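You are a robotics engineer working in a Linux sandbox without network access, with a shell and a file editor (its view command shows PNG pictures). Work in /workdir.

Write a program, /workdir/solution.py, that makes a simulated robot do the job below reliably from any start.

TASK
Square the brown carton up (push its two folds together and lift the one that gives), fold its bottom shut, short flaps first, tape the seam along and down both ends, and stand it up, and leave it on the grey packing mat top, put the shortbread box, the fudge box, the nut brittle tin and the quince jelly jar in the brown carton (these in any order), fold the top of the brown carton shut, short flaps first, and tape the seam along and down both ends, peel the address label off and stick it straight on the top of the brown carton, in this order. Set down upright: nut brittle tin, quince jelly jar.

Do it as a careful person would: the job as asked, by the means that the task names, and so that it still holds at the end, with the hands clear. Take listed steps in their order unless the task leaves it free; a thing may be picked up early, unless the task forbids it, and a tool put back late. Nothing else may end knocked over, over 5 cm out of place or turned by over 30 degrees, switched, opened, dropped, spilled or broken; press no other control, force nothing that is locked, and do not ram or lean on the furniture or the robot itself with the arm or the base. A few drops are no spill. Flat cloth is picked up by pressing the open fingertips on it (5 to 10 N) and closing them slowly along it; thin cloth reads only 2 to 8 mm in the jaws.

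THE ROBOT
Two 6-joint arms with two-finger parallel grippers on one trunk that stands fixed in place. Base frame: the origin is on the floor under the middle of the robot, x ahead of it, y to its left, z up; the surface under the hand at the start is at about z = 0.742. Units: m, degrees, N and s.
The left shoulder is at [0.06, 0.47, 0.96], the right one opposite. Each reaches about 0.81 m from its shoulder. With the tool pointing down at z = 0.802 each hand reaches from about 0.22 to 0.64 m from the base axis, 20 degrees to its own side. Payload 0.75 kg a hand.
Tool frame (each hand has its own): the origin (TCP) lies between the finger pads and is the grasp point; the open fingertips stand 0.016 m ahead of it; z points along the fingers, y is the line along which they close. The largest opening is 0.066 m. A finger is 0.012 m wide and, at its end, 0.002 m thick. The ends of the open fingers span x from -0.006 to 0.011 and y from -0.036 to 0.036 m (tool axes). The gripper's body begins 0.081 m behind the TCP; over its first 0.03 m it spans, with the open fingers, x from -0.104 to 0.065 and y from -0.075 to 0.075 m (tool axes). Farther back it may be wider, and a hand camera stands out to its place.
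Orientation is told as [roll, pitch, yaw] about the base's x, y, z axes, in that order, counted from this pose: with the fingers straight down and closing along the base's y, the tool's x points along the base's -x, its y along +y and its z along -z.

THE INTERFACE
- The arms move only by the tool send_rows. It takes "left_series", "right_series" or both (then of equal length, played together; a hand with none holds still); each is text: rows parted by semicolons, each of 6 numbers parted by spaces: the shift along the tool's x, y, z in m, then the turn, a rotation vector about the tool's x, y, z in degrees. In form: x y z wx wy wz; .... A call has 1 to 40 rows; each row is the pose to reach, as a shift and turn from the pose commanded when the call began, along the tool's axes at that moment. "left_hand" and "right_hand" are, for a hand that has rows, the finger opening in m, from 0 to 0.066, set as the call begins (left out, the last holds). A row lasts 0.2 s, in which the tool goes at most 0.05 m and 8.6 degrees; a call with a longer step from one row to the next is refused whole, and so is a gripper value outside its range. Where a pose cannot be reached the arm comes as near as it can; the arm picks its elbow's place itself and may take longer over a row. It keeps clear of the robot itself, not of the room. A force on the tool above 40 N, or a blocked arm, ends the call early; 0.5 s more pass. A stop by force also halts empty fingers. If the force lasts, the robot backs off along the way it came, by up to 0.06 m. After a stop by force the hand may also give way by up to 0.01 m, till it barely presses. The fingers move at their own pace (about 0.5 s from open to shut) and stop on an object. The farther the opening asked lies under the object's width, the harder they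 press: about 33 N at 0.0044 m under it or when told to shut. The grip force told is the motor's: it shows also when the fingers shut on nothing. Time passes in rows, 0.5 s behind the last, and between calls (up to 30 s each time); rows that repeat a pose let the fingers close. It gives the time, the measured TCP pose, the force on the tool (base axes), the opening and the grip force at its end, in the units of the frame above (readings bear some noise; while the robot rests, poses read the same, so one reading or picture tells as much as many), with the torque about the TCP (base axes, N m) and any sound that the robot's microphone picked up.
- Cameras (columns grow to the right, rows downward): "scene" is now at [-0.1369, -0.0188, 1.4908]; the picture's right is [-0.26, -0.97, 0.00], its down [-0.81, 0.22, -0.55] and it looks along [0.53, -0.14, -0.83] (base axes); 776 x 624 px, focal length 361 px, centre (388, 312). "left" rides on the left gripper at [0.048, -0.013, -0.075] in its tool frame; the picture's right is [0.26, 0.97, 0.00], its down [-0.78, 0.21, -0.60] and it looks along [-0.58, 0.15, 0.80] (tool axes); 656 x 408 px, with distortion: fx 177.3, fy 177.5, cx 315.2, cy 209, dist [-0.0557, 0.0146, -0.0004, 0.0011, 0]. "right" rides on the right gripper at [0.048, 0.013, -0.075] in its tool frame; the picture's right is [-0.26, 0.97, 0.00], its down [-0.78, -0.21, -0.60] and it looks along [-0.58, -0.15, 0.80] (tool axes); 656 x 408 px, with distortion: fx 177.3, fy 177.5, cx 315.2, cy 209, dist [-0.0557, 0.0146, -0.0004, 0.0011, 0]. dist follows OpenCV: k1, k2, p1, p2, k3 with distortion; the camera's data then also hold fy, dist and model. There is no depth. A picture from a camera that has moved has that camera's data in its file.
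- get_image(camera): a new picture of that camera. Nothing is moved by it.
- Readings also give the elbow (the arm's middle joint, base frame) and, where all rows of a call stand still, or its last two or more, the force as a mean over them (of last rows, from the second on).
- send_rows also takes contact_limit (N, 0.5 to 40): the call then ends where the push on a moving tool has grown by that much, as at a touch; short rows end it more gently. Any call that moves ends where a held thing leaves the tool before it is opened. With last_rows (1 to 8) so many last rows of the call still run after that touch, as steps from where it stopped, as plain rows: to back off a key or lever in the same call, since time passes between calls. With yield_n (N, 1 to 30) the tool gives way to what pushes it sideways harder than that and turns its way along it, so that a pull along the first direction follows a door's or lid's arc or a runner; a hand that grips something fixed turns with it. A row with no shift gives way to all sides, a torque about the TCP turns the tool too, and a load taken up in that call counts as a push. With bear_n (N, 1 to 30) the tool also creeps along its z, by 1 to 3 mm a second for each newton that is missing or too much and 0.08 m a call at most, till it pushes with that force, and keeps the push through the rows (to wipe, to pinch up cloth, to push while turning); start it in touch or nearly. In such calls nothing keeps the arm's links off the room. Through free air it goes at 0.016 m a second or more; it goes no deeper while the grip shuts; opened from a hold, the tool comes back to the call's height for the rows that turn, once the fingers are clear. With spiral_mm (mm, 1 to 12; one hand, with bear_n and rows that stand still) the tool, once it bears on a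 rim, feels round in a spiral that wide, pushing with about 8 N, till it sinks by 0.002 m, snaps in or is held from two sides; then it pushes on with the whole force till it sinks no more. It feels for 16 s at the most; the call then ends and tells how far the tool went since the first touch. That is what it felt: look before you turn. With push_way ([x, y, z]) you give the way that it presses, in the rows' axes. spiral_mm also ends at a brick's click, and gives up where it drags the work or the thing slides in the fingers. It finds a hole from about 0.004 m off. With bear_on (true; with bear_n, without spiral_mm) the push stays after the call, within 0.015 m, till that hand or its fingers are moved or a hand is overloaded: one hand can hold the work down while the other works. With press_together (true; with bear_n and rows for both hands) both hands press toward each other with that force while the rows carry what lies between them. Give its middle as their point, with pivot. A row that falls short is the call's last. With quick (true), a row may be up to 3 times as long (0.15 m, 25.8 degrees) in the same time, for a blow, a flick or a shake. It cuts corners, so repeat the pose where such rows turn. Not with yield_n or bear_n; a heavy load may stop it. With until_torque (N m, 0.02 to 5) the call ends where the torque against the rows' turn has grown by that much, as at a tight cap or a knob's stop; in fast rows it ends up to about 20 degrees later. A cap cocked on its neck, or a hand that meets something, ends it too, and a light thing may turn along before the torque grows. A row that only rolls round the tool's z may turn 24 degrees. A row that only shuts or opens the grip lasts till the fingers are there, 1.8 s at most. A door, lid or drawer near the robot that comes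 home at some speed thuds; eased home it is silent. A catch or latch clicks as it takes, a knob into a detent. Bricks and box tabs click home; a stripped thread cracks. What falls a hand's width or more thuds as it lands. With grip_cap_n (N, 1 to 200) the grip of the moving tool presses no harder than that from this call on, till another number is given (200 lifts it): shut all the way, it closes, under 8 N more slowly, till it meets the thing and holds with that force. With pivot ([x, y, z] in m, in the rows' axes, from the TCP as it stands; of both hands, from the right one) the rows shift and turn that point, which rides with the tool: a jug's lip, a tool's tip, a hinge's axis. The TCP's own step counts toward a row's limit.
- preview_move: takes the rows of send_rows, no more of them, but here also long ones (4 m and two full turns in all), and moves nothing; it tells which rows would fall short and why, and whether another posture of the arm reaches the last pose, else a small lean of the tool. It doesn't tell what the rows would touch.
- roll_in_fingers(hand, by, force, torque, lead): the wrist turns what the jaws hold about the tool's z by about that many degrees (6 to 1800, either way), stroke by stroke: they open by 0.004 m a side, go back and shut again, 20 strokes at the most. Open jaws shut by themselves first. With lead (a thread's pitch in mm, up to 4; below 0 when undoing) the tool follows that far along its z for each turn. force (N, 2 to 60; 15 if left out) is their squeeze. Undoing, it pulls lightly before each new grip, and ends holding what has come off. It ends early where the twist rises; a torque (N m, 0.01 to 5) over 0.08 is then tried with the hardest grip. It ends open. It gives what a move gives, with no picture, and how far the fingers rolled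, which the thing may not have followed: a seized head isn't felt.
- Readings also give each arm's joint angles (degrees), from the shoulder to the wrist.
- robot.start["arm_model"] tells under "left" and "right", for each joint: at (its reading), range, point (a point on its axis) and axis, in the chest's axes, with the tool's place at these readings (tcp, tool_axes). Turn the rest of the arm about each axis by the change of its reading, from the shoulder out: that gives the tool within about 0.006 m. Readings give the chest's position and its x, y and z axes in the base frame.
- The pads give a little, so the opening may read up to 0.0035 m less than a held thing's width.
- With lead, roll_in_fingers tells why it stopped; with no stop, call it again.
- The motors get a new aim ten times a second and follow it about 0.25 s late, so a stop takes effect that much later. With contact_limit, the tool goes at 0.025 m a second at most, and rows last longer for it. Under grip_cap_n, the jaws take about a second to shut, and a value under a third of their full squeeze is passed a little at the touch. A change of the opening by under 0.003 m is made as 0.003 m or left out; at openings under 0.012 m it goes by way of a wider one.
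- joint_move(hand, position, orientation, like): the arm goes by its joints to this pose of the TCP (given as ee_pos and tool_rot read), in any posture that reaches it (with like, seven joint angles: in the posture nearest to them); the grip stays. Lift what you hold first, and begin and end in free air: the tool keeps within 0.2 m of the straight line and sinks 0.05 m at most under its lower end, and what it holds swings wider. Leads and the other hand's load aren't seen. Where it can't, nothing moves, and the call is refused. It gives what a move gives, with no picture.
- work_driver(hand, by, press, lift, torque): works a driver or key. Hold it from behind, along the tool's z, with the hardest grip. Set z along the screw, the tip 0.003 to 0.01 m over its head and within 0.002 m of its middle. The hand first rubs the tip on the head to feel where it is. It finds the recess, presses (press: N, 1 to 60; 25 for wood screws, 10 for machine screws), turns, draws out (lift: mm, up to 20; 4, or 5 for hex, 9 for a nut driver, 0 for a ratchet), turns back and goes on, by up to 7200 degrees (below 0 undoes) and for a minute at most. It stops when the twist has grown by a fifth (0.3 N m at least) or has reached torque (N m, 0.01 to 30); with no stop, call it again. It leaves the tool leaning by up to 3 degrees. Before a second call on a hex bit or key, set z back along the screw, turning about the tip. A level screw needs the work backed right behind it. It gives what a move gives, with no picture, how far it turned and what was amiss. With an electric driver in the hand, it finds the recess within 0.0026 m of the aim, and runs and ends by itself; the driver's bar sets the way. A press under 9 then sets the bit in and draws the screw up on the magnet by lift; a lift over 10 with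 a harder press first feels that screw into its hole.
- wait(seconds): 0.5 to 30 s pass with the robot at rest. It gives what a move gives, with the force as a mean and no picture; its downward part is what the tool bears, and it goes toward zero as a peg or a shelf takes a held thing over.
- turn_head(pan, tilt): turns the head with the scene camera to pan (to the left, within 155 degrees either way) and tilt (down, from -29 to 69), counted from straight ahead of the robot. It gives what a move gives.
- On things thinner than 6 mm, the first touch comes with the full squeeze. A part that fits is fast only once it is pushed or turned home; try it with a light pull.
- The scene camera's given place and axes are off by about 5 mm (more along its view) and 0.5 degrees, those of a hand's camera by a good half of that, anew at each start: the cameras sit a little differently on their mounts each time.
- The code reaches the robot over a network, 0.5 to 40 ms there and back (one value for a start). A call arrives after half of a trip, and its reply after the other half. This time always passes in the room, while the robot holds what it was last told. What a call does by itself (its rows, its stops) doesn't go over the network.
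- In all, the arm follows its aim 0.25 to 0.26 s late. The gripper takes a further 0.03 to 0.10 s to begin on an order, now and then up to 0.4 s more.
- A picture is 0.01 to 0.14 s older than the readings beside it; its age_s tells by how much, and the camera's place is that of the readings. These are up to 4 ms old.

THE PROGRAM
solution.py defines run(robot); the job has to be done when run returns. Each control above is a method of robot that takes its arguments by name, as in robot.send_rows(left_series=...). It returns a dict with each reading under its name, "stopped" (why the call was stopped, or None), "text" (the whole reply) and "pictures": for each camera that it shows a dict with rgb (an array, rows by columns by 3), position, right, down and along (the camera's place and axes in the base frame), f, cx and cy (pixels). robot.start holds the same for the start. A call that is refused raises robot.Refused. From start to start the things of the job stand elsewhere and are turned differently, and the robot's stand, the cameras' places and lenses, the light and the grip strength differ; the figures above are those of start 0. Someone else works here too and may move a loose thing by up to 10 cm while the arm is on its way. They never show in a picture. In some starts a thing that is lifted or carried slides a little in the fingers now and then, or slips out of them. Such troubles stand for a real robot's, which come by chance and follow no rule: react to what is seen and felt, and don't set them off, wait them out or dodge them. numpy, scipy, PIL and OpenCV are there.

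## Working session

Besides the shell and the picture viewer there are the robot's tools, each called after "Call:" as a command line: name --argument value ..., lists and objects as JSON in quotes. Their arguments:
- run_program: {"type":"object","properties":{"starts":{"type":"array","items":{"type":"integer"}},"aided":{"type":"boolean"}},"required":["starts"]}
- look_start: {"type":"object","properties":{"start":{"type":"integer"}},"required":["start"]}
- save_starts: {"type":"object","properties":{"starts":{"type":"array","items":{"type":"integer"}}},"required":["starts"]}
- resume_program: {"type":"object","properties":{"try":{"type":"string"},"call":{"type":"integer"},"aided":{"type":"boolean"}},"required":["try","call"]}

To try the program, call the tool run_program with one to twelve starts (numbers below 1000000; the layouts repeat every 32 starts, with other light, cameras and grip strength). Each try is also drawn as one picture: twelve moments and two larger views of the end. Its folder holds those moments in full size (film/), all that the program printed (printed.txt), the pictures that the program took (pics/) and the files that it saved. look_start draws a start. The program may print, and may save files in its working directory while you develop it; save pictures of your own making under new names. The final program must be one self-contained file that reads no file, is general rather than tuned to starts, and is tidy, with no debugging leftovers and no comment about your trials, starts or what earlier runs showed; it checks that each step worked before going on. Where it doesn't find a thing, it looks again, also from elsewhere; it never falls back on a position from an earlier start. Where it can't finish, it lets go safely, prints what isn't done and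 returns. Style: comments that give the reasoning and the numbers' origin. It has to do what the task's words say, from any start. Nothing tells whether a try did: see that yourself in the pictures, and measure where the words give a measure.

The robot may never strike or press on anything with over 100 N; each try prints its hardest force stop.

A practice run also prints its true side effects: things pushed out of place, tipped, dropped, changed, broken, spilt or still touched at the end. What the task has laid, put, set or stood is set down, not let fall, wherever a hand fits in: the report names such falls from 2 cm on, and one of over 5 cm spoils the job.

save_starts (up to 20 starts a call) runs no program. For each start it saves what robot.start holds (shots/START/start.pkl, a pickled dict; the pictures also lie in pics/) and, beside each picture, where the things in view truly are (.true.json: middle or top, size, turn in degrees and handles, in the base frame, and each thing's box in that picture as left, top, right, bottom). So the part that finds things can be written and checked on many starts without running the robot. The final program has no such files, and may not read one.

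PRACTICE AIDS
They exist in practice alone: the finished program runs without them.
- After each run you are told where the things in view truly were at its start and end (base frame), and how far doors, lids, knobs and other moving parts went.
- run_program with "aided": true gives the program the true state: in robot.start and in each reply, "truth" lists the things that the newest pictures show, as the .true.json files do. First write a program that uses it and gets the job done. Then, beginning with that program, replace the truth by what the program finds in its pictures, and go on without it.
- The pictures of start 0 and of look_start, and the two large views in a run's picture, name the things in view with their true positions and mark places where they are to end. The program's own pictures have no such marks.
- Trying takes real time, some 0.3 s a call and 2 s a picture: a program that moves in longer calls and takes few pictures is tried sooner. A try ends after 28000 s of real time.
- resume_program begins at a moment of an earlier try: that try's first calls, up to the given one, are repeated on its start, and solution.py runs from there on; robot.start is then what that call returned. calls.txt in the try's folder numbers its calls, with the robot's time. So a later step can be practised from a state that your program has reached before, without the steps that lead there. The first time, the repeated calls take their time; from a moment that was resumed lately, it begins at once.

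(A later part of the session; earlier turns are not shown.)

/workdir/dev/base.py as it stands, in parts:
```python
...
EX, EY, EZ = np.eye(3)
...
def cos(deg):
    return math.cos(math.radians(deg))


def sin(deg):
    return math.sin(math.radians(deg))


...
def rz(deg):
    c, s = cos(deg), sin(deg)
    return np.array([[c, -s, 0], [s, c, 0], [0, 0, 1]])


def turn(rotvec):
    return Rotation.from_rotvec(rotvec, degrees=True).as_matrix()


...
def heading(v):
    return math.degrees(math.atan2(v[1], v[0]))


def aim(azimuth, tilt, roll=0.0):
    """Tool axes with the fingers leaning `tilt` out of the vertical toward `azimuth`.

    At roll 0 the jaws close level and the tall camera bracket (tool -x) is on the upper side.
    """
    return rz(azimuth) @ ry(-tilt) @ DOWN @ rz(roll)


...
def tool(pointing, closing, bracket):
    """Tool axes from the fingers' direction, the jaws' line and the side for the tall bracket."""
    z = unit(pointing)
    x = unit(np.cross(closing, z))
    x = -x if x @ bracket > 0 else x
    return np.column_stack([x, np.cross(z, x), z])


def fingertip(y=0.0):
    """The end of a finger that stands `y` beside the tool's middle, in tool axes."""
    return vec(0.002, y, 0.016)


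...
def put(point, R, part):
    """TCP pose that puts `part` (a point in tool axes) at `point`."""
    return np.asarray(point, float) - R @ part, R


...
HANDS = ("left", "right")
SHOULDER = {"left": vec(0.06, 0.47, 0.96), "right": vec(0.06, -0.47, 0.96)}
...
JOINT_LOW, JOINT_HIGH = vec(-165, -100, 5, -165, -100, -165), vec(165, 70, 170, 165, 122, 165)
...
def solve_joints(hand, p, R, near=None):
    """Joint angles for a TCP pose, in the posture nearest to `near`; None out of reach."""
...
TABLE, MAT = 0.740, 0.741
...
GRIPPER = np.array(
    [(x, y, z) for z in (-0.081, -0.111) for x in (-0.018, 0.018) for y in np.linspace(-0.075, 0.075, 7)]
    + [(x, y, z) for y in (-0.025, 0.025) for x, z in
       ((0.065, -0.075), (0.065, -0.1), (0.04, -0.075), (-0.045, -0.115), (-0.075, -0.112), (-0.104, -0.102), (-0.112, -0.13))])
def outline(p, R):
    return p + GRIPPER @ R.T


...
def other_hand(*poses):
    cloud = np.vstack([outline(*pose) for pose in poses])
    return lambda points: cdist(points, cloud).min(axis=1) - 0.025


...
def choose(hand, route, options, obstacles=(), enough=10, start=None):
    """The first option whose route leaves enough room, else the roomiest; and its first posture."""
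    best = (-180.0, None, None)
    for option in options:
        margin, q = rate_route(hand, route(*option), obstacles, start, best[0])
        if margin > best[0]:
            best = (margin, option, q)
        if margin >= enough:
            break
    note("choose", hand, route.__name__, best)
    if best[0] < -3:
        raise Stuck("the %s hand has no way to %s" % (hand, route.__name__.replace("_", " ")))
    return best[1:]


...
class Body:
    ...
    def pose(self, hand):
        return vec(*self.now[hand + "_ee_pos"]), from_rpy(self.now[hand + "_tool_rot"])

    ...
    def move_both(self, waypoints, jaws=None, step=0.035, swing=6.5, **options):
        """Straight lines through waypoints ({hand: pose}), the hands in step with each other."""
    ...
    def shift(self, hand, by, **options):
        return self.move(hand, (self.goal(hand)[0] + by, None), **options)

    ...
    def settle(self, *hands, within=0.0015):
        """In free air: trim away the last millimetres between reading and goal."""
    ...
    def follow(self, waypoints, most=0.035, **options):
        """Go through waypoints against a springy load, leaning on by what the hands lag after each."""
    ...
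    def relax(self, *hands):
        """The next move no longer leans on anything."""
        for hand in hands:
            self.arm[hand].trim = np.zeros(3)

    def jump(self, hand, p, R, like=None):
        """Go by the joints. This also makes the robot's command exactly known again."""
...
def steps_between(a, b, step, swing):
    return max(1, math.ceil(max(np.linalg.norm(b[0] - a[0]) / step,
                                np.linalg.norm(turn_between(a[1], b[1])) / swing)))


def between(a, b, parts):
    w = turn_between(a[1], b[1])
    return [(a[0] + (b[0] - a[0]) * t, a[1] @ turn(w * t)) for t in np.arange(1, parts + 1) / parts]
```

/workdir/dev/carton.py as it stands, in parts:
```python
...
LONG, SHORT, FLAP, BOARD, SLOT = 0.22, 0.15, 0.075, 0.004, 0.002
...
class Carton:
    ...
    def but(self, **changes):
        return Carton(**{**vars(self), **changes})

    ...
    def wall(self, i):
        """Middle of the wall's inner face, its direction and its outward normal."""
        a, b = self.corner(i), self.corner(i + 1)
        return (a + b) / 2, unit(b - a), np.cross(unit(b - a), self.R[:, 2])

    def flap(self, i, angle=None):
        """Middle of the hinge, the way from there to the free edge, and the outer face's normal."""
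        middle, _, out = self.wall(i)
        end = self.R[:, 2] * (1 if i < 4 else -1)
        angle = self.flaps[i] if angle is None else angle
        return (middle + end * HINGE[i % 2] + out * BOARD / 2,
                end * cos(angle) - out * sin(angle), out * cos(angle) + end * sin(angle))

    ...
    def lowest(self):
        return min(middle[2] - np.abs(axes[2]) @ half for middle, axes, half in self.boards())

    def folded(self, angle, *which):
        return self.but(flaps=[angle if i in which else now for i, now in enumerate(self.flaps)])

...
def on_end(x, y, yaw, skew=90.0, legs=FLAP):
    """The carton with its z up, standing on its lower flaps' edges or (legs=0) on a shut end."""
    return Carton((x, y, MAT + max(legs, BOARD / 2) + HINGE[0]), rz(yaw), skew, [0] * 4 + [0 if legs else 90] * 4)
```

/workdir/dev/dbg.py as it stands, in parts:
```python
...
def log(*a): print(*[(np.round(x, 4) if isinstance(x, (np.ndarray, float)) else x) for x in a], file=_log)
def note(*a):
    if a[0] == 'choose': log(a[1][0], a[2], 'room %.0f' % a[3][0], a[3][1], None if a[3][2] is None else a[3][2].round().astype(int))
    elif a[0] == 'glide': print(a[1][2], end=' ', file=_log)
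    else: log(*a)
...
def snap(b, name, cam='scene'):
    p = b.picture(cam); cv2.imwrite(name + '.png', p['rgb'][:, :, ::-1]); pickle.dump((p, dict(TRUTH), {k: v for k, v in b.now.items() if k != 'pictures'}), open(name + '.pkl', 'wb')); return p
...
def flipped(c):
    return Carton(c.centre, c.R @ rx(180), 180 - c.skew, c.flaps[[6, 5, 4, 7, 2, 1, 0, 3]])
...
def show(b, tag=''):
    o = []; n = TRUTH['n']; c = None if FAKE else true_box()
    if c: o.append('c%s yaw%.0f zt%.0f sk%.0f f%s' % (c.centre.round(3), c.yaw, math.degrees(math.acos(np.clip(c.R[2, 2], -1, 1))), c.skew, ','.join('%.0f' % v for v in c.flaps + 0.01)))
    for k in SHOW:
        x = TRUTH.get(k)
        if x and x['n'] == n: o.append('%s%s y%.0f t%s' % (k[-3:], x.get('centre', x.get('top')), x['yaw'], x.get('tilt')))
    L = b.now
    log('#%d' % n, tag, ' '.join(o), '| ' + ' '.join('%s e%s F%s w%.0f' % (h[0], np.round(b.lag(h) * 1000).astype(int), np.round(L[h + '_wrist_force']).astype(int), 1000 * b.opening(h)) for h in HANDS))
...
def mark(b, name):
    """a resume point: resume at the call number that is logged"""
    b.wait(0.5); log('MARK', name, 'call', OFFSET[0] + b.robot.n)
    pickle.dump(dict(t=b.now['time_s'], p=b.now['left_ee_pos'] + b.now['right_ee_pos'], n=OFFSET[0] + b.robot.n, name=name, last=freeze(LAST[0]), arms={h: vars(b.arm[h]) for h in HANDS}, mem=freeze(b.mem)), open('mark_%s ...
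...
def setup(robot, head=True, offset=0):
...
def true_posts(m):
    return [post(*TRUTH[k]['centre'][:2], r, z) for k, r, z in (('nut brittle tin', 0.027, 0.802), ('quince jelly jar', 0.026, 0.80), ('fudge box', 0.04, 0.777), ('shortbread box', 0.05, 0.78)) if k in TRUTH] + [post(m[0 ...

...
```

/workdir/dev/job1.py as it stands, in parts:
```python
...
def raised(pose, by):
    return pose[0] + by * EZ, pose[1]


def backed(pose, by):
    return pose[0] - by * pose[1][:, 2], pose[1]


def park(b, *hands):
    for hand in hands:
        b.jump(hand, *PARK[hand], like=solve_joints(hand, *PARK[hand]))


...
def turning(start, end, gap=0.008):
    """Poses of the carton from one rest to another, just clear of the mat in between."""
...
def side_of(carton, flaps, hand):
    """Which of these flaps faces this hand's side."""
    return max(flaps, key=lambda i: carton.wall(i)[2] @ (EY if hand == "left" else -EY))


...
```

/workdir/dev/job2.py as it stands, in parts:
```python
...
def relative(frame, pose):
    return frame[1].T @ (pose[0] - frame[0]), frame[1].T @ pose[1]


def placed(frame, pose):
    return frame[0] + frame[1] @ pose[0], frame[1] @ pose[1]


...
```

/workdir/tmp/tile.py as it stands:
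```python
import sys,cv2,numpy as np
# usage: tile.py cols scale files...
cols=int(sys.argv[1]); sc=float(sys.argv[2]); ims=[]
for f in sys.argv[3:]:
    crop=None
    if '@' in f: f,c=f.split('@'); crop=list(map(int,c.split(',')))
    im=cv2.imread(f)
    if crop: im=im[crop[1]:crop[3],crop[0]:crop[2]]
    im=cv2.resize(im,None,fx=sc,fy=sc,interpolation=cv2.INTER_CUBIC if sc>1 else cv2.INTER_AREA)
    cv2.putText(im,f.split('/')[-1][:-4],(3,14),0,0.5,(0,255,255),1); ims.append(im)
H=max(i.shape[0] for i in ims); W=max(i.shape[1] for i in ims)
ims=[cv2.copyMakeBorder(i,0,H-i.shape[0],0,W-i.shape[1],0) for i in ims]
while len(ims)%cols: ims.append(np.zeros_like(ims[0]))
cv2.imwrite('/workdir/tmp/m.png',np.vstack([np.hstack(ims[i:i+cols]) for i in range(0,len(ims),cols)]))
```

Call:
resume_program --try "035_start4" --call 233 --aided true

```text
start 4: the program ran to its end; ended at 354 s after 47 calls; force stops 0; side effects: parcel back bottom is still touched; parcel gun is still touched; picture: runs/039_start4/film.png
truly, at the start (base frame, m): grey packing mat top top [0.46, -0.16, 0.741], turned -90.0 degrees; shortbread box middle [0.419, 0.221, 0.76], turned -85.0 degrees; brown carton inside top [0.415, -0.085, 0.82], turned -90.0 degrees; fudge box middle [0.31, 0.113, 0.758], turned 94.0 degrees; nut brittle tin middle [0.491, 0.116, 0.771], turned -117.0 degrees; quince jelly jar middle [0.486, 0.243, 0.769], turned -96.0 degrees; address label middle [0.58, 0.15, 0.815], turned -90.0 degrees; brown carton left bottom flap middle [0.375, -0.05, 0.75], turned to 0.0 degrees (shut 90.0, open 0.0); brown carton front bottom flap middle [0.371, -0.085, 0.743], turned to 0.0 degrees (shut 90.0, open 0.0); brown carton back bottom flap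 middle [0.371, -0.235, 0.752], turned to 0.0 degrees (shut 90.0, open 0.0); brown carton left wall middle [0.46, -0.05, 0.75], turned to 2.0 degrees (shut 90.0, open 0.0); brown carton back wall middle [0.46, -0.235, 0.752], turned to 178.0 degrees (shut 90.0, open 0.0); label feeder middle [0.606, 0.15, 0.777], turned -90.0 degrees; brown carton left top flap middle [0.545, -0.05, 0.75], turned to 0.0 degrees (shut 90.0, open 0.0); brown carton front top flap middle [0.549, -0.085, 0.743], turned to 0.0 degrees (shut 90.0, open 0.0)
truly, at the end (base frame, m): brown carton middle [0.379, -0.216, 0.868], turned -33.0 degrees; shortbread box middle [0.419, 0.221, 0.76], turned -85.0 degrees; brown carton inside top [0.421, -0.152, 0.913], turned -33.0 degrees; fudge box middle [0.31, 0.113, 0.758], turned 94.0 degrees; nut brittle tin middle [0.491, 0.116, 0.771], turned -117.0 degrees; quince jelly jar middle [0.486, 0.243, 0.769], turned -96.0 degrees; address label middle [0.58, 0.15, 0.815], turned -90.0 degrees; brown carton back bottom flap middle [0.444, -0.121, 0.918], turned to 91.0 degrees (shut 90.0, open 0.0); brown carton back wall middle [0.465, -0.089, 0.868], turned to 90.9 degrees (shut 90.0, open 0.0); red tape gun middle [0.158, -0.119, 1.127], turned -32.0 degrees; brown carton left bottom flap middle [0.359, -0.112, 0.903], turned to 107.3 degrees (shut 90.0, open 0.0); brown carton front bottom flap middle [0.4, -0.184, 0.918], turned to 91.2 degrees (shut 90.0, open 0.0); brown carton left wall middle [0.329, -0.091, 0.868], turned to 89.1 degrees (shut 90.0, open 0.0); brown carton left top flap middle [0.329, -0.091, 0.783], turned to -0.0 degrees (shut 90.0, open 0.0); brown carton front top flap middle [0.38, -0.215, 0.779], turned to 2.0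 degrees (shut 90.0, open 0.0); label feeder middle [0.606, 0.15, 0.777], turned -90.0 degrees
truly, parts that move: brown carton left bottom flap turns from 90 (shut) to 0 (open) degrees: 0 at the start, 0 to 108.3 on the way, 107.3 at the end; brown carton front bottom flap turns from 90 (shut) to 0 (open) degrees: 0 at the start, 0 to 91.3 on the way, 91.2 at the end; brown carton back bottom flap turns from 90 (shut) to 0 (open) degrees: 0 at the start, 0 to 91 on the way, 91 at the end; brown carton left wall turns from 90 (shut) to 0 (open) degrees: 2 at the start, 2 to 89.1 on the way, 89.1 at the end; brown carton back wall turns from 90 (shut) to 0 (open) degrees: 178 at the start, 90.9 to 178 on the way, 90.9 at the end; brown carton left top flap turns from 90 (shut) to 0 (open) degrees: 0 at the start, 0 to 0 on the way, -0 at the end; brown carton front top flap turns from 90 (shut) to 0 (open) degrees: 0 at the start, 0 to 2.5 on the way, 2 at the end; brown carton right bottom flap turns from 90 (shut) to 0 (open) degrees: 104.1 at the start, 104.1 to 104.1 on the way, 104.1 at the end
```

Call:
resume_program --try "035_start4" --call 233 --aided true

```text
start 4: the program ran to its end; ended at 354 s after 47 calls; force stops 0; side effects: parcel back bottom is still touched; parcel gun is still touched; picture: runs/040_start4/film.png
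truly, at the start (base frame, m): grey packing mat top top [0.46, -0.16, 0.741], turned -90.0 degrees; shortbread box middle [0.419, 0.221, 0.76], turned -85.0 degrees; brown carton inside top [0.415, -0.085, 0.82], turned -90.0 degrees; fudge box middle [0.31, 0.113, 0.758], turned 94.0 degrees; nut brittle tin middle [0.491, 0.116, 0.771], turned -117.0 degrees; quince jelly jar middle [0.486, 0.243, 0.769], turned -96.0 degrees; address label middle [0.58, 0.15, 0.815], turned -90.0 degrees; brown carton left bottom flap middle [0.375, -0.05, 0.75], turned to 0.0 degrees (shut 90.0, open 0.0); brown carton front bottom flap middle [0.371, -0.085, 0.743], turned to 0.0 degrees (shut 90.0, open 0.0); brown carton back bottom flap middle [0.371, -0.235, 0.752], turned to 0.0 degrees (shut 90.0, open 0.0); brown carton left wall middle [0.46, -0.05, 0.75], turned to 2.0 degrees (shut 90.0, open 0.0); brown carton back wall middle [0.46, -0.235, 0.752], turned to 178.0 degrees (shut 90.0, open 0.0); label feeder middle [0.606, 0.15, 0.777], turned -90.0 degrees; brown carton left top flap middle [0.545, -0.05, 0.75], turned to 0.0 degrees (shut 90.0, open 0.0); brown carton front top flap middle [0.549, -0.085, 0.743], turned to 0.0 degrees (shut 90.0, open 0.0)
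truly, at the end (base frame, m): brown carton middle [0.38, -0.215, 0.868], turned -33.0 degrees; shortbread box middle [0.419, 0.221, 0.76], turned -85.0 degrees; brown carton inside top [0.422, -0.151, 0.913], turned -33.0 degrees; fudge box middle [0.31, 0.113, 0.758], turned 94.0 degrees; nut brittle tin middle [0.491, 0.116, 0.771], turned -117.0 degrees; quince jelly jar middle [0.486, 0.243, 0.769], turned -96.0 degrees; address label middle [0.58, 0.15, 0.815], turned -90.0 degrees; brown carton back bottom flap middle [0.446, -0.12, 0.918], turned to 91.0 degrees (shut 90.0, open 0.0); brown carton back wall middle [0.467, -0.088, 0.868], turned to 91.2 degrees (shut 90.0, open 0.0); red tape gun middle [0.147, -0.13, 1.128], turned -30.0 degrees; brown carton left bottom flap middle [0.361, -0.111, 0.907], turned to 102.2 degrees (shut 90.0, open 0.0); brown carton front bottom flap middle [0.401, -0.183, 0.918], turned to 90.7 degrees (shut 90.0, open 0.0); brown carton left wall middle [0.33, -0.09, 0.868], turned to 88.8 degrees (shut 90.0, open 0.0); brown carton left top flap middle [0.33, -0.09, 0.783], turned to -0.0 degrees (shut 90.0, open 0.0); brown carton front top flap middle [0.38, -0.215, 0.779], turned to 1.1 degrees (shut 90.0, open 0.0); label feeder middle [0.606, 0.15, 0.777], turned -90.0 degrees
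truly, parts that move: brown carton left bottom flap turns from 90 (shut) to 0 (open) degrees: 0 at the start, 0 to 102.3 on the way, 102.2 at the end; brown carton front bottom flap turns from 90 (shut) to 0 (open) degrees: 0 at the start, 0 to 90.9 on the way, 90.7 at the end; brown carton back bottom flap turns from 90 (shut) to 0 (open) degrees: 0 at the start, 0 to 91 on the way, 91 at the end; brown carton left wall turns from 90 (shut) to 0 (open) degrees: 2 at the start, 2 to 88.8 on the way, 88.8 at the end; brown carton back wall turns from 90 (shut) to 0 (open) degrees: 178 at the start, 91.2 to 178 on the way, 91.2 at the end; brown carton left top flap turns from 90 (shut) to 0 (open) degrees: 0 at the start, 0 to 0 on the way, -0 at the end; brown carton front top flap turns from 90 (shut) to 0 (open) degrees: 0 at the start, 0 to 1.1 on the way, 1.1 at the end; brown carton right bottom flap turns from 90 (shut) to 0 (open) degrees: 104.1 at the start, 104.1 to 104.1 on the way, 104.1 at the end
```

```bash
cd /workdir && for r in runs/039* runs/040*; do sed -E 's/([^0-9])0\./\1./g; s/\[ +/[/g; s/ +\]/]/g; s/ +/ /g' $r/log.txt | cut -c1-130; done; python3 tmp/tile.py 2 2.5 runs/039_start4/off.png@300,170,520,370 runs/040_start4/off.png@300,170,520,370
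```

```text
resumed /workdir/runs/035_start4/mark_ready.pkl
variant .012 0
#4 s-.134 y-.006 z-.0523 rake 119 lean 1.2 skew -1.7 [-1. 2. 3.] [-6. -. -1.] [.424 -.151 .868]
#6 s-.129 y-.008 z-.0646 rake 112 lean 1.0 skew 3.3 [6. -18. 3.] [11. -2. -7.] [.424 -.151 .868]
TEXT 7 heard: rip
#8 s-.127 y-.009 z-.0457 rake 113 lean 1.9 skew 3.7 [6. -16. 1.] [10. -2. -9.] [.422 -.15 .869]
TEXT 9 heard: rip
#10 s-.123 y-.008 z-.0182 rake 114 lean 2.0 skew 3.3 [7. -16. 1.] [4. -2. -9.] [.42 -.149 .871]
#12 s-.104 y.003 z.0135 rake 116 lean .0 skew .7 [1. 1. -.] [2. -. -9.] [.423 -.151 .868]
#14 s-.099 y.000 z.0221 rake 77 lean -.0 skew -1.2 [1. 2. .] [8. 2. -7.] [.423 -.151 .868]
TEXT 15 heard: rip
#16 s-.104 y.003 z.0115 rake 61 lean -1.1 skew .1 [-3. 3. 18.] [2. 2. 8.] [.423 -.151 .868]
TEXT 17 heard: rip
#18 s-.090 y-.001 z.0112 rake 59 lean -1.1 skew 1.1 [. -3. 18.] [6. 2. 2.] [.422 -.153 .868]
TEXT 19 heard: rip
#20 s-.066 y.001 z.0113 rake 59 lean -.9 skew -.1 [1. -3. 18.] [6. 2. 2.] [.422 -.153 .868]
TEXT 21 heard: rip
#22 s-.042 y.002 z.0115 rake 59 lean -2.0 skew 1.8 [1. -2. 18.] [5. 2. 2.] [.422 -.153 .868]
TEXT 25 heard: rip
#26 s-.008 y-.000 z.0120 rake 52 lean -1.1 skew 1.1 [-. -1. 16.] [4. 2. .] [.422 -.153 .868]
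TEXT 27 heard: rip
#28 s.028 y.003 z.0118 rake 45 lean -2.0 skew .7 [-. -1. 15.] [2. 1. 4.] [.422 -.153 .868]
TEXT 29 heard: rip
#30 s.062 y.001 z.0130 rake 36 lean -1.0 skew .7 [. 1. 11.] [2. 2. 4.] [.422 -.153 .868]
TEXT 31 heard: rip
#32 s.093 y.000 z.0135 rake 31 lean -1.0 skew .6 [-1. 1. 13.] [-. -4. 3.] [.421 -.153 .869]
TEXT 34 heard: rip
#34 pressed c[.422 -.153 .868] yaw-33 zt0 sk89 f91,104,91,108,2,0,1,0 | l e[1 -7 32] F[3 -2 16] w0 r e[0 2 14] F[-2 -3 2] w22
#36 s.107 y.001 z.0134 rake 27 lean -2.1 skew 1.2 [-1. 1. 14.] [-. -4. 4.] [.422 -.153 .868]
#38 s.127 y-.005 z-.0087 rake 26 lean 1.0 skew 1.2 [-1. 1. 5.] [-1. -4. -3.] [.422 -.153 .868]
TEXT 39 heard: rip
#40 s.127 y-.001 z-.0238 rake 27 lean 1.0 skew -2.5 [-20. 6. 7.] [-3. 4. -1.] [.422 -.153 .868]
TEXT 41 heard: rip
#42 s.127 y-.003 z-.0427 rake 26 lean 1.9 skew -2.8 [-21. 6. 8.] [-5. 4. -1.] [.422 -.153 .868]
#44 s.126 y-.002 z-.0676 rake 26 lean 2.0 skew -3.5 [-22. 6. 7.] [-4. 3. .] [.422 -.153 .868]
TEXT 45 heard: snap
resumed /workdir/runs/035_start4/mark_ready.pkl
variant .0 5
#4 s-.135 y-.004 z-.0534 rake 118 lean .8 skew 4.0 [-1. 1. 3.] [1. . -1.] [.424 -.151 .868]
#6 s-.127 y-.009 z-.0558 rake 115 lean 1.0 skew 7.0 [5. -15. 4.] [10. -2. -8.] [.424 -.151 .868]
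#8 s-.128 y-.009 z-.0432 rake 115 lean 2.1 skew 8.0 [4. -13. -1.] [8. -2. -9.] [.423 -.151 .868]
#10 s-.128 y-.008 z-.0163 rake 115 lean 2.2 skew 7.7 [5. -11. 1.] [2. -2. -10.] [.422 -.151 .869]
TEXT 11 heard: rip
#12 s-.113 y-.001 z.0105 rake 113 lean -1.0 skew 5.4 [1. 1. 1.] [7. 1. -7.] [.424 -.151 .868]
#14 s-.100 y-.001 z.0225 rake 77 lean -4.1 skew -2.7 [-. 2. 2.] [8. 2. -7.] [.424 -.151 .868]
#16 s-.100 y.001 z.0135 rake 63 lean -6.0 skew .3 [-1. 1. 9.] [4. 2. -3.] [.424 -.151 .868]
#18 s-.082 y-.001 z.0127 rake 62 lean -5.0 skew .0 [1. -1. 10.] [6. 2. -3.] [.423 -.151 .868]
#20 s-.058 y.001 z.0129 rake 61 lean -5.0 skew -.5 [1. -. 10.] [6. 1. -3.] [.423 -.151 .868]
#22 s-.032 y-.001 z.0128 rake 61 lean -5.1 skew .8 [1. -. 10.] [6. 3. -4.] [.423 -.151 .868]
TEXT 23 heard: snap, rip
TEXT 25 heard: rip
#26 s-.001 y.000 z.0140 rake 54 lean -5.0 skew -.7 [-. 1. 9.] [5. 3. -4.] [.424 -.152 .868]
#28 s.037 y-.000 z.0144 rake 48 lean -6.1 skew 1.0 [-. . 10.] [3. 2. -3.] [.424 -.152 .868]
#30 s.069 y-.000 z.0138 rake 39 lean -5.1 skew -.3 [-. . 8.] [-1. -1. 1.] [.424 -.152 .868]
TEXT 31 heard: snap, rip
#32 s.100 y.001 z.0137 rake 34 lean -4.9 skew -.4 [. 1. 9.] [-1. -5. .] [.424 -.152 .868]
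#34 pressed c[.424 -.151 .868] yaw-33 zt0 sk89 f91,104,91,102,1,0,1,0 | l e[1 -7 32] F[3 -3 16] w0 r e[0 2 9] F[-2 -2 -1] w22
#36 s.118 y-.000 z.0087 rake 31 lean -5.0 skew -.2 [-3. 2. 7.] [-1. -4. -1.] [.424 -.151 .868]
#38 s.126 y-.000 z-.0008 rake 24 lean -3.0 skew -4.2 [-4. 2. 5.] [-1. 2. -2.] [.424 -.151 .868]
#40 s.128 y-.002 z-.0191 rake 24 lean 1.0 skew -6.4 [-14. 5. 3.] [-1. 6. -7.] [.424 -.152 .868]
TEXT 41 heard: snap, rip
#42 s.127 y-.004 z-.0357 rake 23 lean 2.0 skew -6.9 [-15. 4. 7.] [-4. 3. .] [.424 -.152 .868]
#44 s.128 y-.001 z-.0641 rake 24 lean 2.0 skew -8.0 [-15. 4. 5.] [-4. -. -1.] [.424 -.152 .868]
TEXT 45 heard: snap
```

View /workdir/tmp/m.png

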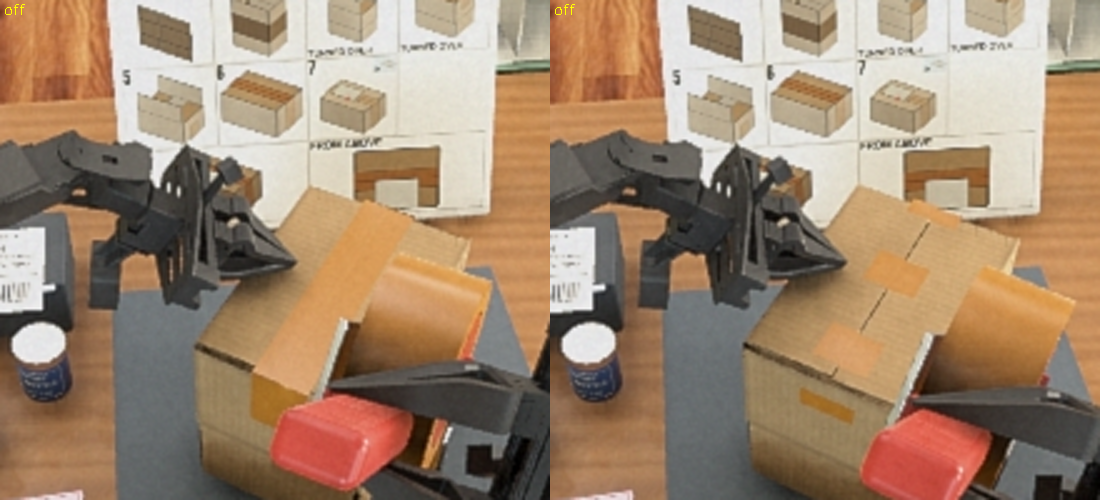

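```bash
cd /workdir
cat > dev/job3.py <<'EOF'


# ---------------------------------------------------------------- turning the carton over

def tumble(b, carton, spot, yaws, obstacles):
    """Clamp the long walls between two fingertips and roll the carton a quarter turn away from the robot."""
    across = carton.wall(side_of(carton, (0, 2), "left"))[2]
    near = np.cross(EZ, across)
    weight = carton.centre - 0.011 * carton.R[:, 2]  # the open flaps draw the centre of mass their way

    def landed(yaw):
        end = carton.but(centre=(*spot, 0), R=rz(yaw + 90 - heading(across)) @ turn(90 * across) @ carton.R)
        return end.but(centre=end.centre + (MAT - end.lowest()) * EZ)

    def plan(hand, end):
        out = across if hand == "left" else -across

        def roll_the_carton(lean, phase, roll):
            side = EZ * cos(phase) + near * sin(phase)
            R = tool(-out * cos(lean) - side * sin(lean), np.cross(out, side), out) @ rz(roll)
            beside, on = (relative((carton.centre, carton.R), put(weight + out * (SHORT / 2 + BOARD + gap), R, fingertip()))
                          for gap in (0.025, -0.014))
            way = [(pose.centre, pose.R) for pose in (carton, *turning(carton, end, 0.012), end)]
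            return ([raised(backed(placed(way[0], beside), 0.03), 0.08), placed(way[0], beside)] + [placed(frame, on) for frame in way]
                    + [placed(way[-1], beside), raised(backed(placed(way[-1], beside), 0.03), 0.1)])

        option, q = choose(hand, roll_the_carton, product((35, 45, 25), (65, 80, 50), (90, -90, 0, 180)), obstacles)
        return roll_the_carton(*option), q

    for yaw in yaws:
        try:
            plans = {hand: plan(hand, landed(yaw)) for hand in HANDS}
            break
        except Stuck:
            if yaw == yaws[-1]:
                raise
    for hand, (route, q) in plans.items():
        b.jump(hand, *route[0], like=q)
    route = [dict(zip(HANDS, poses)) for poses in zip(plans["left"][0], plans["right"][0])]
    b.move_both(route[1:2], {hand: 0.0 for hand in HANDS})
    b.settle(*HANDS); show(b, 'beside')
    b.move_both(route[2:3], step=0.006); show(b, 'clamped')
    b.move_both(route[3:7], step=0.012, swing=4); show(b, 'half')
    b.move_both(route[7:-3], step=0.012, swing=4); show(b, 'over')
    b.move_both(route[-3:-2], step=0.004); show(b, 'down')
    b.move_both(route[-2:-1], step=0.008)
    b.move_both(route[-1:]); show(b, 'free')
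    return landed(yaw)


def spread(b, carton, flaps, obstacles, to=-105):
    """Bend two facing flaps outward, both at once so that the light carton does not tip."""
    plan = {}
    for hand in HANDS:
        i = side_of(carton, flaps, hand)

        def spread_a_flap(tilt, roll):
            R = aim(heading(carton.flap(i)[0] - SHOULDER[hand]), tilt, roll)

            def at(angle, gap=0.0):
                hinge, way, normal = carton.flap(i, angle)
                return put(hinge + way * 0.055 - normal * (0.005 + gap), R, fingertip())
            return ([raised(at(0, 0.02), 0.07), at(0, 0.02)] + [at(angle) for angle in np.linspace(0, to, 8)]
                    + [at(angle, 0.012) for angle in (-80, -55)] + [raised(at(-55), 0.1)])
        others = [other_hand(*plan["left"][1:3])] if plan else []
        option, q = choose(hand, spread_a_flap, product((15, 25, 35, 5), (0, 180, 90, -90)), [carton.folded(to, *flaps), *obstacles, *others])
        plan[hand] = spread_a_flap(*option)
        b.jump(hand, *plan[hand][0], like=q)
    route = [dict(zip(HANDS, poses)) for poses in zip(plan["left"], plan["right"])]
    b.move_both(route[1:2], {hand: 0.0 for hand in HANDS})
    b.settle(*HANDS); show(b, 'inside')
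    b.follow(route[2:-3] + route[-4:-3], step=0.008)
    b.relax(*HANDS)
    b.move_both(route[-3:], step=0.015); show(b, 'free')
    return carton.folded(0.6 * to, *flaps)
EOF
cat > dev/e18.py <<'EOF'


look = true_carton
def run(robot):
    b = setup(robot, False, 341); m = (0.46, -0.16); posts = true_posts(m)
    if not FAKE: b.shift('right', 0.1 * EZ)
    park(b, *HANDS)
    try:
        c = look(b, on_end(0.424, -0.152, -33, 89).folded(90, 0, 1, 2, 3)); show(b, 'H')
        c = tumble(b, c, (0.44, -0.12), (-20, -10, 0), posts); park(b, *HANDS); snap(b, 'I1'); c = look(b, c); show(b, 'I1'); b.mem['c'] = c; mark(b, 'I1')
        c = tumble(b, c, (0.44, -0.12), (-20, -10, 0), posts); park(b, *HANDS); snap(b, 'I2'); c = look(b, flipped(c)); show(b, 'I2'); b.mem['c'] = c; mark(b, 'I2')
        c = spread(b, c, (1, 3), posts); park(b, *HANDS); snap(b, 'J1'); c = look(b, c); show(b, 'J1')
        c = spread(b, c, (0, 2), posts); park(b, *HANDS); snap(b, 'J2'); c = look(b, c); show(b, 'J2'); b.mem['c'] = c; mark(b, 'J')
    except Stuck as e: log('STUCK', e)
EOF
./mk job1 job2 job3 e18 && time python3 dev/fake.py 4 && grep -v "^#" tmp/fake/log.txt | cut -c1-150
```

```text
fake 4 ok: calls 28 time 51
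l roll_the_carton room 4 (25, 80, 180) [ 33  53  65 -82 -67 -20]
r roll_the_carton room 14 (45, 50, -90) [ 57 -15 151  70 -35 -17]
MARK I1 call 358
l roll_the_carton room -8 (25, 80, 180) [ 32  38  94 -66 -60 -38]
l roll_the_carton room 4 (35, 80, 180) [ 36  34 102 -52 -52 -48]
r roll_the_carton room 15 (25, 65, 180) [ 25   2 155 -25 -59 -58]
MARK I2 call 371
l spread_a_flap room 18 (25, 0) [63 46 36  1 73 -2]
r spread_a_flap room -4 (25, 90) [36 26 72 -1 57 92]
STUCK the right hand has no way to spread a flap
real	0m2.366s
user	0m2.290s
sys	0m0.106s
```

```bash
cd /workdir && python3 - <<'EOF'
import re
s=open('dev/base.py').read()
s=s.replace('note("choose", hand, route.__name__, best)','note("choose", hand, route.__name__, best, route, obstacles)')
open('dev/base.py','w').write(s)
s=open('dev/dbg.py').read()
s=s.replace("""None if a[3][2] is None else a[3][2].round().astype(int))""","""None if a[3][2] is None else a[3][2].round().astype(int), why(a[1], a[4](*a[3][1]), a[5], a[3][2]) if a[3][2] is not None and a[3][0] < 8 else '')""")
s=s.replace("def note(*a):","""def why(hand, poses, obstacles, q):
    poses = poses[:1] + [pose for a, b in zip(poses, poses[1:]) for pose in between(a, b, steps_between(a, b, 0.05, 12))]; L = []
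    for k, pose in enumerate(poses):
        n = solve_joints(hand, *pose, q)
        if n is None: L.append((0, 'reach', k)); continue
        m = np.minimum(n - JOINT_LOW, JOINT_HIGH - n); L += [(m.min(), 'q%d' % (m.argmin() + 1), k), (35 - np.abs(n - q).max(), 'step', k)]; q = n
        for j, o in enumerate((table, *obstacles)):
            d = o(outline(*pose)); L += [(1000 * d.min(), 'obst%d pt%s' % (j, GRIPPER[d.argmin()].round(2)), k), (1000 * (o((pose[0] - pose[1][:, 2] * 0.2)[None])[0] - 0.06), 'wrist obst%d' % j, k)]
    v = min(L); return '<- %s at %d/%d' % (v[1], v[2], len(poses))
def note(*a):""")
open('dev/dbg.py','w').write(s)
EOF
./mk job1 job2 job3 e18 && python3 dev/fake.py 4 && grep -v "^#" tmp/fake/log.txt | cut -c1-150
```

```text
fake 4 ok: calls 28 time 51
l roll_the_carton room 4 (25, 80, 180) [ 33  53  65 -82 -67 -20] <- q2 at 3/18
r roll_the_carton room 14 (45, 50, -90) [ 57 -15 151  70 -35 -17] 
MARK I1 call 358
l roll_the_carton room -8 (25, 80, 180) [ 32  38  94 -66 -60 -38] <- q2 at 13/18
l roll_the_carton room 4 (35, 80, 180) [ 36  34 102 -52 -52 -48] <- obst1 pt[ 0.06  0.02 -0.08] at 14/18
r roll_the_carton room 15 (25, 65, 180) [ 25   2 155 -25 -59 -58] 
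MARK I2 call 371
l spread_a_flap room 18 (25, 0) [63 46 36  1 73 -2] 
r spread_a_flap room -4 (25, 90) [36 26 72 -1 57 92] <- wrist obst7 at 2/15
STUCK the right hand has no way to spread a flap
```

```bash
cd /workdir && python3 - <<'EOF'
s=open('dev/job3.py').read()
s=s.replace("def spread_a_flap(tilt, roll):\n            R = aim(heading(carton.flap(i)[0] - SHOULDER[hand]), tilt, roll)","def spread_a_flap(tilt, turned, roll):\n            R = aim(heading(carton.flap(i)[0] - SHOULDER[hand]) + turned, tilt, roll)")
s=s.replace("product((15, 25, 35, 5), (0, 180, 90, -90))","product((15, 25, 35), (0, 40, -40), (0, 180, 90, -90))")
open('dev/job3.py','w').write(s)
EOF
./mk job1 job2 job3 e18 && python3 dev/fake.py 4 && grep -v "^#" tmp/fake/log.txt | cut -c1-150 | tail -6
```

```text
fake 4 ok: calls 58 time 90
MARK I2 call 371
l spread_a_flap room 18 (25, 0, 0) [63 46 36  1 73 -2] 
r spread_a_flap room 16 (25, 40, 0) [ 29  31  63  19  68 -49] 
l spread_a_flap room 27 (35, 0, 0) [55 41 49 -1 55  2] 
r spread_a_flap room 14 (15, 0, 90) [39 13 88 -1 64 92] 
MARK J call 404
```

Call:
resume_program --try "038_start4" --call 341 --aided true

```text
start 4: the program crashed; ended at 420 s after 1 calls; force stops 0; side effects: none; picture: runs/041_start4/film.png
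truly, at the start (base frame, m): grey packing mat top top [0.46, -0.16, 0.741], turned -90.0 degrees; shortbread box middle [0.419, 0.221, 0.76], turned -85.0 degrees; brown carton inside top [0.415, -0.085, 0.82], turned -90.0 degrees; fudge box middle [0.31, 0.113, 0.758], turned 94.0 degrees; nut brittle tin middle [0.491, 0.116, 0.771], turned -117.0 degrees; quince jelly jar middle [0.486, 0.243, 0.769], turned -96.0 degrees; address label middle [0.58, 0.15, 0.815], turned -90.0 degrees; brown carton left bottom flap middle [0.375, -0.05, 0.75], turned to 0.0 degrees (shut 90.0, open 0.0); brown carton front bottom flap middle [0.371, -0.085, 0.743], turned to 0.0 degrees (shut 90.0, open 0.0); brown carton back bottom flap middle [0.371, -0.235, 0.752], turned to 0.0 degrees (shut 90.0, open 0.0); brown carton left wall middle [0.46, -0.05, 0.75], turned to 2.0 degrees (shut 90.0, open 0.0); brown carton back wall middle [0.46, -0.235, 0.752], turned to 178.0 degrees (shut 90.0, open 0.0); label feeder middle [0.606, 0.15, 0.777], turned -90.0 degrees; brown carton left top flap middle [0.545, -0.05, 0.75], turned to 0.0 degrees (shut 90.0, open 0.0); brown carton front top flap middle [0.549, -0.085, 0.743], turned to 0.0 degrees (shut 90.0, open 0.0)
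truly, at the end (base frame, m): brown carton middle [0.38, -0.215, 0.868], turned -33.0 degrees; shortbread box middle [0.419, 0.221, 0.76], turned -85.0 degrees; brown carton inside top [0.422, -0.151, 0.913], turned -33.0 degrees; fudge box middle [0.31, 0.113, 0.758], turned 94.0 degrees; nut brittle tin middle [0.491, 0.116, 0.771], turned -117.0 degrees; quince jelly jar middle [0.486, 0.243, 0.769], turned -96.0 degrees; address label middle [0.58, 0.15, 0.815], turned -90.0 degrees; brown carton right wall middle [0.517, -0.213, 0.868], turned to 88.9 degrees (shut 90.0, open 0.0); brown carton right bottom flap middle [0.486, -0.192, 0.905], turned to 104.0 degrees (shut 90.0, open 0.0); brown carton right top flap middle [0.517, -0.213, 0.783], turned to 0.3 degrees (shut 90.0, open 0.0); brown carton front bottom flap middle [0.401, -0.183, 0.918], turned to 90.6 degrees (shut 90.0, open 0.0); brown carton back bottom flap middle [0.446, -0.12, 0.918], turned to 91.0 degrees (shut 90.0, open 0.0); red tape gun middle [0.485, -0.47, 0.769], turned 25.0 degrees; carton leaflet middle [0.789, -0.18, 0.873], turned -90.0 degrees; brown carton back wall middle [0.467, -0.088, 0.868], turned to 91.1 degrees (shut 90.0, open 0.0); brown carton front top flap middle [0.381, -0.215, 0.779], turned to 1.0 degrees (shut 90.0, open 0.0)
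truly, parts that move: brown carton left bottom flap turns from 90 (shut) to 0 (open) degrees: 0 at the start, 0 to 104.2 on the way, 102.3 at the end; brown carton front bottom flap turns from 90 (shut) to 0 (open) degrees: 0 at the start, 0 to 91 on the way, 90.6 at the end; brown carton back bottom flap turns from 90 (shut) to 0 (open) degrees: 0 at the start, 0 to 91 on the way, 91 at the end; brown carton left wall turns from 90 (shut) to 0 (open) degrees: 2 at the start, 2 to 88.9 on the way, 88.9 at the end; brown carton back wall turns from 90 (shut) to 0 (open) degrees: 178 at the start, 91.1 to 178 on the way, 91.1 at the end; brown carton left top flap turns from 90 (shut) to 0 (open) degrees: 0 at the start, 0 to 0 on the way, -0 at the end; brown carton front top flap turns from 90 (shut) to 0 (open) degrees: 0 at the start, 0 to 1.1 on the way, 1 at the end; brown carton right bottom flap turns from 90 (shut) to 0 (open) degrees: 104.1 at the start, 104 to 104.1 on the way, 104 at the end
Traceback (most recent call last):
  File "solution.py", line 1101, in run
    if not FAKE: b.shift('right', 0.1 * EZ)
                 ~~~~~~~^^^^^^^^^^^^^^^^^^^
  File "solution.py", line 373, in shift
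    return self.move(hand, (self.goal(hand)[0] + by, None), **options)
           ~~~~~~~~~^^^^^^^^^^^^^^^^^^^^^^^^^^^^^^^^^^^^^^^^^^^^^^^^^^
  File "solution.py", line 370, in move
    return self.move_both([{hand: pose} for pose in poses], None if jaws is None else {hand: jaws}, **options)
           ~~~~~~~~~~~~~~^^^^^^^^^^^^^^^^^^^^^^^^^^^^^^^^^^^^^^^^^^^^^^^^^^^^^^^^^^^^^^^^^^^^^^^^^^^^^^^^^^^^^
  File "solution.py", line 367, in move_both
    return self.send(goals, jaws, options)
           ~~~~~~~~~^^^^^^^^^^^^^^^^^^^^^^
  File "solution.py", line 324, in send
    new = {hand: self.arm[hand].row(*pose) for hand, pose in zip(goals, poses)}
                 ~~~~~~~~~~~~~~~~~~^^^^^^^
  File "solution.py", line 275, in row
    raise Stuck("the %s hand cannot reach %s %s" % (self.hand, np.round(p, 3), q if q is None else q.round()))
<run_path>.Stuck: the right hand cannot reach [ 0.587 -0.302  1.021] None
```

```bash
cd /workdir && ./lg 70 170; R=$(ls -d runs/* | tail -1); python3 tmp/tile.py 4 1.6 $R/I1.png@250,170,520,400 $R/I2.png@250,170,520,400 $R/J1.png@250,170,520,400 $R/J2.png@250,170,520,400
```

```text
== runs/041_start4
[ WARN:0@0.011] global loadsave.cpp:275 findDecoder imread_('runs/041_start4/I1.png'): can't open/read file: check file path/integrity
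Traceback (most recent call last):
  File "/workdir/tmp/tile.py", line 8, in <module>
    if crop: im=im[crop[1]:crop[3],crop[0]:crop[2]]
                ~~^^^^^^^^^^^^^^^^^^^^^^^^^^^^^^^^^
TypeError: 'NoneType' object is not subscriptable
```

```bash
cd /workdir && sed -i "s/b.shift('right', 0.1 \* EZ)/b.shift('right', vec(-0.06, -0.06, 0.06))/" dev/e18.py && ./mk job1 job2 job3 e18
```

```text
(no output)
```

Call:
resume_program --try "038_start4" --call 341 --aided true

```text
start 4: the program ran to its end; ended at 482 s after 38 calls; force stops 3, the hardest at 45 N; side effects: parcel front bottom is still touched; picture: runs/042_start4/film.png
truly, at the start (base frame, m): grey packing mat top top [0.46, -0.16, 0.741], turned -90.0 degrees; shortbread box middle [0.419, 0.221, 0.76], turned -85.0 degrees; brown carton inside top [0.415, -0.085, 0.82], turned -90.0 degrees; fudge box middle [0.31, 0.113, 0.758], turned 94.0 degrees; nut brittle tin middle [0.491, 0.116, 0.771], turned -117.0 degrees; quince jelly jar middle [0.486, 0.243, 0.769], turned -96.0 degrees; address label middle [0.58, 0.15, 0.815], turned -90.0 degrees; brown carton left bottom flap middle [0.375, -0.05, 0.75], turned to 0.0 degrees (shut 90.0, open 0.0); brown carton front bottom flap middle [0.371, -0.085, 0.743], turned to 0.0 degrees (shut 90.0, open 0.0); brown carton back bottom flap middle [0.371, -0.235, 0.752], turned to 0.0 degrees (shut 90.0, open 0.0); brown carton left wall middle [0.46, -0.05, 0.75], turned to 2.0 degrees (shut 90.0, open 0.0); brown carton back wall middle [0.46, -0.235, 0.752], turned to 178.0 degrees (shut 90.0, open 0.0); label feeder middle [0.606, 0.15, 0.777], turned -90.0 degrees; brown carton left top flap middle [0.545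, -0.05, 0.75], turned to 0.0 degrees (shut 90.0, open 0.0); brown carton front top flap middle [0.549, -0.085, 0.743], turned to 0.0 degrees (shut 90.0, open 0.0)
truly, at the end (base frame, m): brown carton middle [0.398, -0.29, 0.894], turned -22.0 degrees; shortbread box middle [0.419, 0.221, 0.76], turned -85.0 degrees; brown carton inside top [0.424, -0.213, 0.931], turned -22.0 degrees; fudge box middle [0.31, 0.113, 0.758], turned 94.0 degrees; nut brittle tin middle [0.491, 0.116, 0.771], turned -117.0 degrees; quince jelly jar middle [0.486, 0.243, 0.769], turned -96.0 degrees; address label middle [0.58, 0.15, 0.815], turned -90.0 degrees; brown carton front bottom flap middle [0.408, -0.247, 0.946], turned to 80.7 degrees (shut 90.0, open 0.0); brown carton back bottom flap middle [0.441, -0.178, 0.933], turned to 90.8 degrees (shut 90.0, open 0.0); brown carton left bottom flap middle [0.357, -0.188, 0.916], turned to 101.2 degrees (shut 90.0, open 0.0); brown carton back wall middle [0.459, -0.149, 0.88], turned to 91.2 degrees (shut 90.0, open 0.0); brown carton left wall middle [0.326, -0.178, 0.873], turned to 88.8 degrees (shut 90.0, open 0.0); brown carton front top flap middle [0.404, -0.305, 0.806], turned to -6.0 degrees (shut 90.0, open 0.0); brown carton back top flap middle [0.466, -0.161, 0.792], turned to 0.2 degrees (shut 90.0, open 0.0); brown carton left top flap middle [0.333, -0.19, 0.789], turned to 0.0 degrees (shut 90.0, open 0.0); red tape gun middle [0.485, -0.47, 0.769], turned 25.0 degrees
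truly, parts that move: brown carton left bottom flap turns from 90 (shut) to 0 (open) degrees: 0 at the start, 0 to 102.3 on the way, 101.2 at the end; brown carton front bottom flap turns from 90 (shut) to 0 (open) degrees: 0 at the start, 0 to 90.6 on the way, 80.7 at the end; brown carton back bottom flap turns from 90 (shut) to 0 (open) degrees: 0 at the start, 0 to 91 on the way, 90.8 at the end; brown carton left wall turns from 90 (shut) to 0 (open) degrees: 2 at the start, 2 to 88.9 on the way, 88.8 at the end; brown carton back wall turns from 90 (shut) to 0 (open) degrees: 178 at the start, 91.1 to 178 on the way, 91.2 at the end; brown carton left top flap turns from 90 (shut) to 0 (open) degrees: 0 at the start, 0 to 0 on the way, 0 at the end; brown carton front top flap turns from 90 (shut) to 0 (open) degrees: 0 at the start, -16.5 to 1 on the way, -6 at the end; brown carton right wall turns from 90 (shut) to 0 (open) degrees: 88.9 at the start, 88.8 to 88.9 on the way, 88.8 at the end
```

```bash
cd /workdir && ./lg 70 150; R=$(ls -d runs/* | tail -1); python3 tmp/tile.py 4 1.6 $R/I1.png@250,170,520,400 $R/I2.png@250,170,520,400 $R/J1.png@250,170,520,400 $R/J2.png@250,170,520,400
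```

```text
== runs/042_start4
#5 H c[.423 -.151 .868] yaw-33 zt0 sk89 f91,104,91,102,1,0,0,0 | l e[0 -1 -5] F[1 0 0] w0 r e[1 1 -4] F[3 0 2] w45
l roll_the_carton room 4 (25, 80, 180) [33 53 65 -82 -67 -19] <- q2 at 3/18
r roll_the_carton room 14 (45, 50, -90) [58 -15 151 72 -36 -17] 
#11 beside c[.424 -.152 .868] yaw-33 zt0 sk89 f91,104,91,102,1,0,2,0 | l e[0 -1 0] F[-5 4 2] w0 r e[1 3 3] F[-2 -1 -5] w0
#12 clamped c[.443 -.143 .868] yaw-39 zt0 sk89 f91,104,91,102,0,0,1,0 | l e[43 32 0] F[0 13 3] w0 r e[0 -6 -3] F[-10 -12 3] w0
TEXT 13 right hand out of reach, approached as far as the arm can: row 9 (row 9: the arm can't take that pose from this posture; short by .004 m and 3
STOP 14 stopped in row 4 (left hand): the arm was blocked; the commanded pose is now the measured one
#14 half c[.447 -.128 .9] yaw-29 zt20 sk89 f91,104,91,102,0,0,1,0 | l e[0 0 0] F[2 -1 1] w0 r e[0 0 0] F[3 2 -1] w0
#15 over c[.453 -.118 .868] yaw-24 zt0 sk89 f91,104,91,101,-0,0,2,0 | l e[25 24 -18] F[-7 12 2] w0 r e[2 -8 -2] F[-8 -8 3] w0
#16 down c[.454 -.118 .868] yaw-24 zt0 sk89 f91,104,91,101,-0,0,2,0 | l e[26 23 -17] F[-6 12 2] w0 r e[3 -7 -2] F[-4 -8 4] w0
#18 free c[.443 -.124 .868] yaw-22 zt0 sk89 f91,104,91,101,-0,0,1,0 | l e[0 -2 -14] F[1 -1 -3] w0 r e[0 1 0] F[1 0 -3] w0
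#22 I1 c[.443 -.124 .868] yaw-22 zt0 sk89 f91,104,91,101,-0,0,1,0 | l e[2 -1 -5] F[3 -3 1] w0 r e[2 0 -3] F[4 1 1] w0
MARK I1 call 364
l roll_the_carton room -180 None None 
l roll_the_carton room 11 (35, 80, 0) [35 35 94 119 51 -39] 
r roll_the_carton room 11 (25, 65, 90) [25 -3 154 -25 -53 -145] 
#29 beside c[.443 -.124 .868] yaw-22 zt0 sk89 f91,104,91,101,-0,0,1,0 | l e[0 -1 0] F[-1 1 -3] w0 r e[0 -1 1] F[-1 2 -5] w0
#30 clamped c[.466 -.121 .868] yaw-26 zt0 sk89 f91,104,91,101,-0,0,1,0 | l e[39 32 2] F[-1 14 3] w0 r e[11 -16 2] F[-8 -13 6] w0
#31 half c[.426 -.144 .868] yaw-22 zt0 sk89 f91,103,91,101,0,0,1,0 | l e[0 0 3] F[-3 1 -1] w0 r e[1 -1 2] F[-4 -1 2] w0
STOP 32 stopped in row 15 (right hand): the force on the tool passed its limit at 45 N (the readings are from after th
#32 over c[.434 -.126 .867] yaw-19 zt1 sk89 f85,103,91,101,-16,0,1,0 | l e[0 0 0] F[10 -6 -3] w0 r e[0 0 0] F[4 0 4] w0
STOP 33 stopped in row 13 (right hand): the force on the tool passed its limit at 40 N (the readings are from after th
#33 down c[.435 -.123 .866] yaw-19 zt1 sk89 f84,103,91,101,-16,1,1,0 | l e[0 0 0] F[6 -5 -2] w0 r e[0 0 0] F[-2 -1 5] w0
STOP 34 stopped in row 8 (right hand): the force on the tool passed its limit at 40 N (the readings are from after the
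#35 free c[.428 -.219 .886] yaw-22 zt9 sk89 f81,103,91,101,-6,1,1,0 | l e[0 -2 -9] F[1 -2 -4] w0 r e[0 0 -5] F[0 0 -5] w0
refused right [3. 15. 112. -107. -75. -8.] [12. -28. 114. -. 85. 2.] it found no way there; nothing moved
refused right [3. 15. 112. -107. -75. -8.] [7. -6. 100. -54. 5. -3.] it found no way there; nothing moved
STUCK the right arm finds no way to [.3 -.42 1.08]
[ WARN:0@0.037] global loadsave.cpp:275 findDecoder imread_('runs/042_start4/I2.png'): can't open/read file: check file path/integrity
Traceback (most recent call last):
  File "/workdir/tmp/tile.py", line 8, in <module>
    if crop: im=im[crop[1]:crop[3],crop[0]:crop[2]]
                ~~^^^^^^^^^^^^^^^^^^^^^^^^^^^^^^^^^
TypeError: 'NoneType' object is not subscriptable
```

```bash
cd /workdir && R=runs/042_start4; ls $R $R/film | head -40; tail -45 $R/calls.txt | cut -c1-100 | head -20
```

```text
runs/042_start4:
I1.pkl
I1.png
calls.txt
film
film.png
log.txt
mark_I1.pkl
pics
printed.txt
solution.py
state.pkl

runs/042_start4/film:
00_420s.png
01_420s.png
02_420s.png
03_424s.png
04_447s.png
05_447s.png
06_454s.png
07_454s.png
08_454s.png
09_479s.png
10_479s.png
11_482s.png
333 406.1 s joint_move
334 407.9 s joint_move
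335 409.6 s joint_move
336 414.5 s send_rows
337 415.6 s send_rows
338 416.8 s send_rows
339 416.8 s get_image
340 420.4 s joint_move
341 420.4 s get_image
342 420.4 s get_image
343 421.5 s send_rows
344 422.2 s joint_move
345 424.0 s joint_move
346 424.0 s get_image
347 428.2 s joint_move
348 431.2 s joint_move
349 432.4 s send_rows
350 433.2 s send_rows
351 433.9 s send_rows
352 434.6 s send_rows
```

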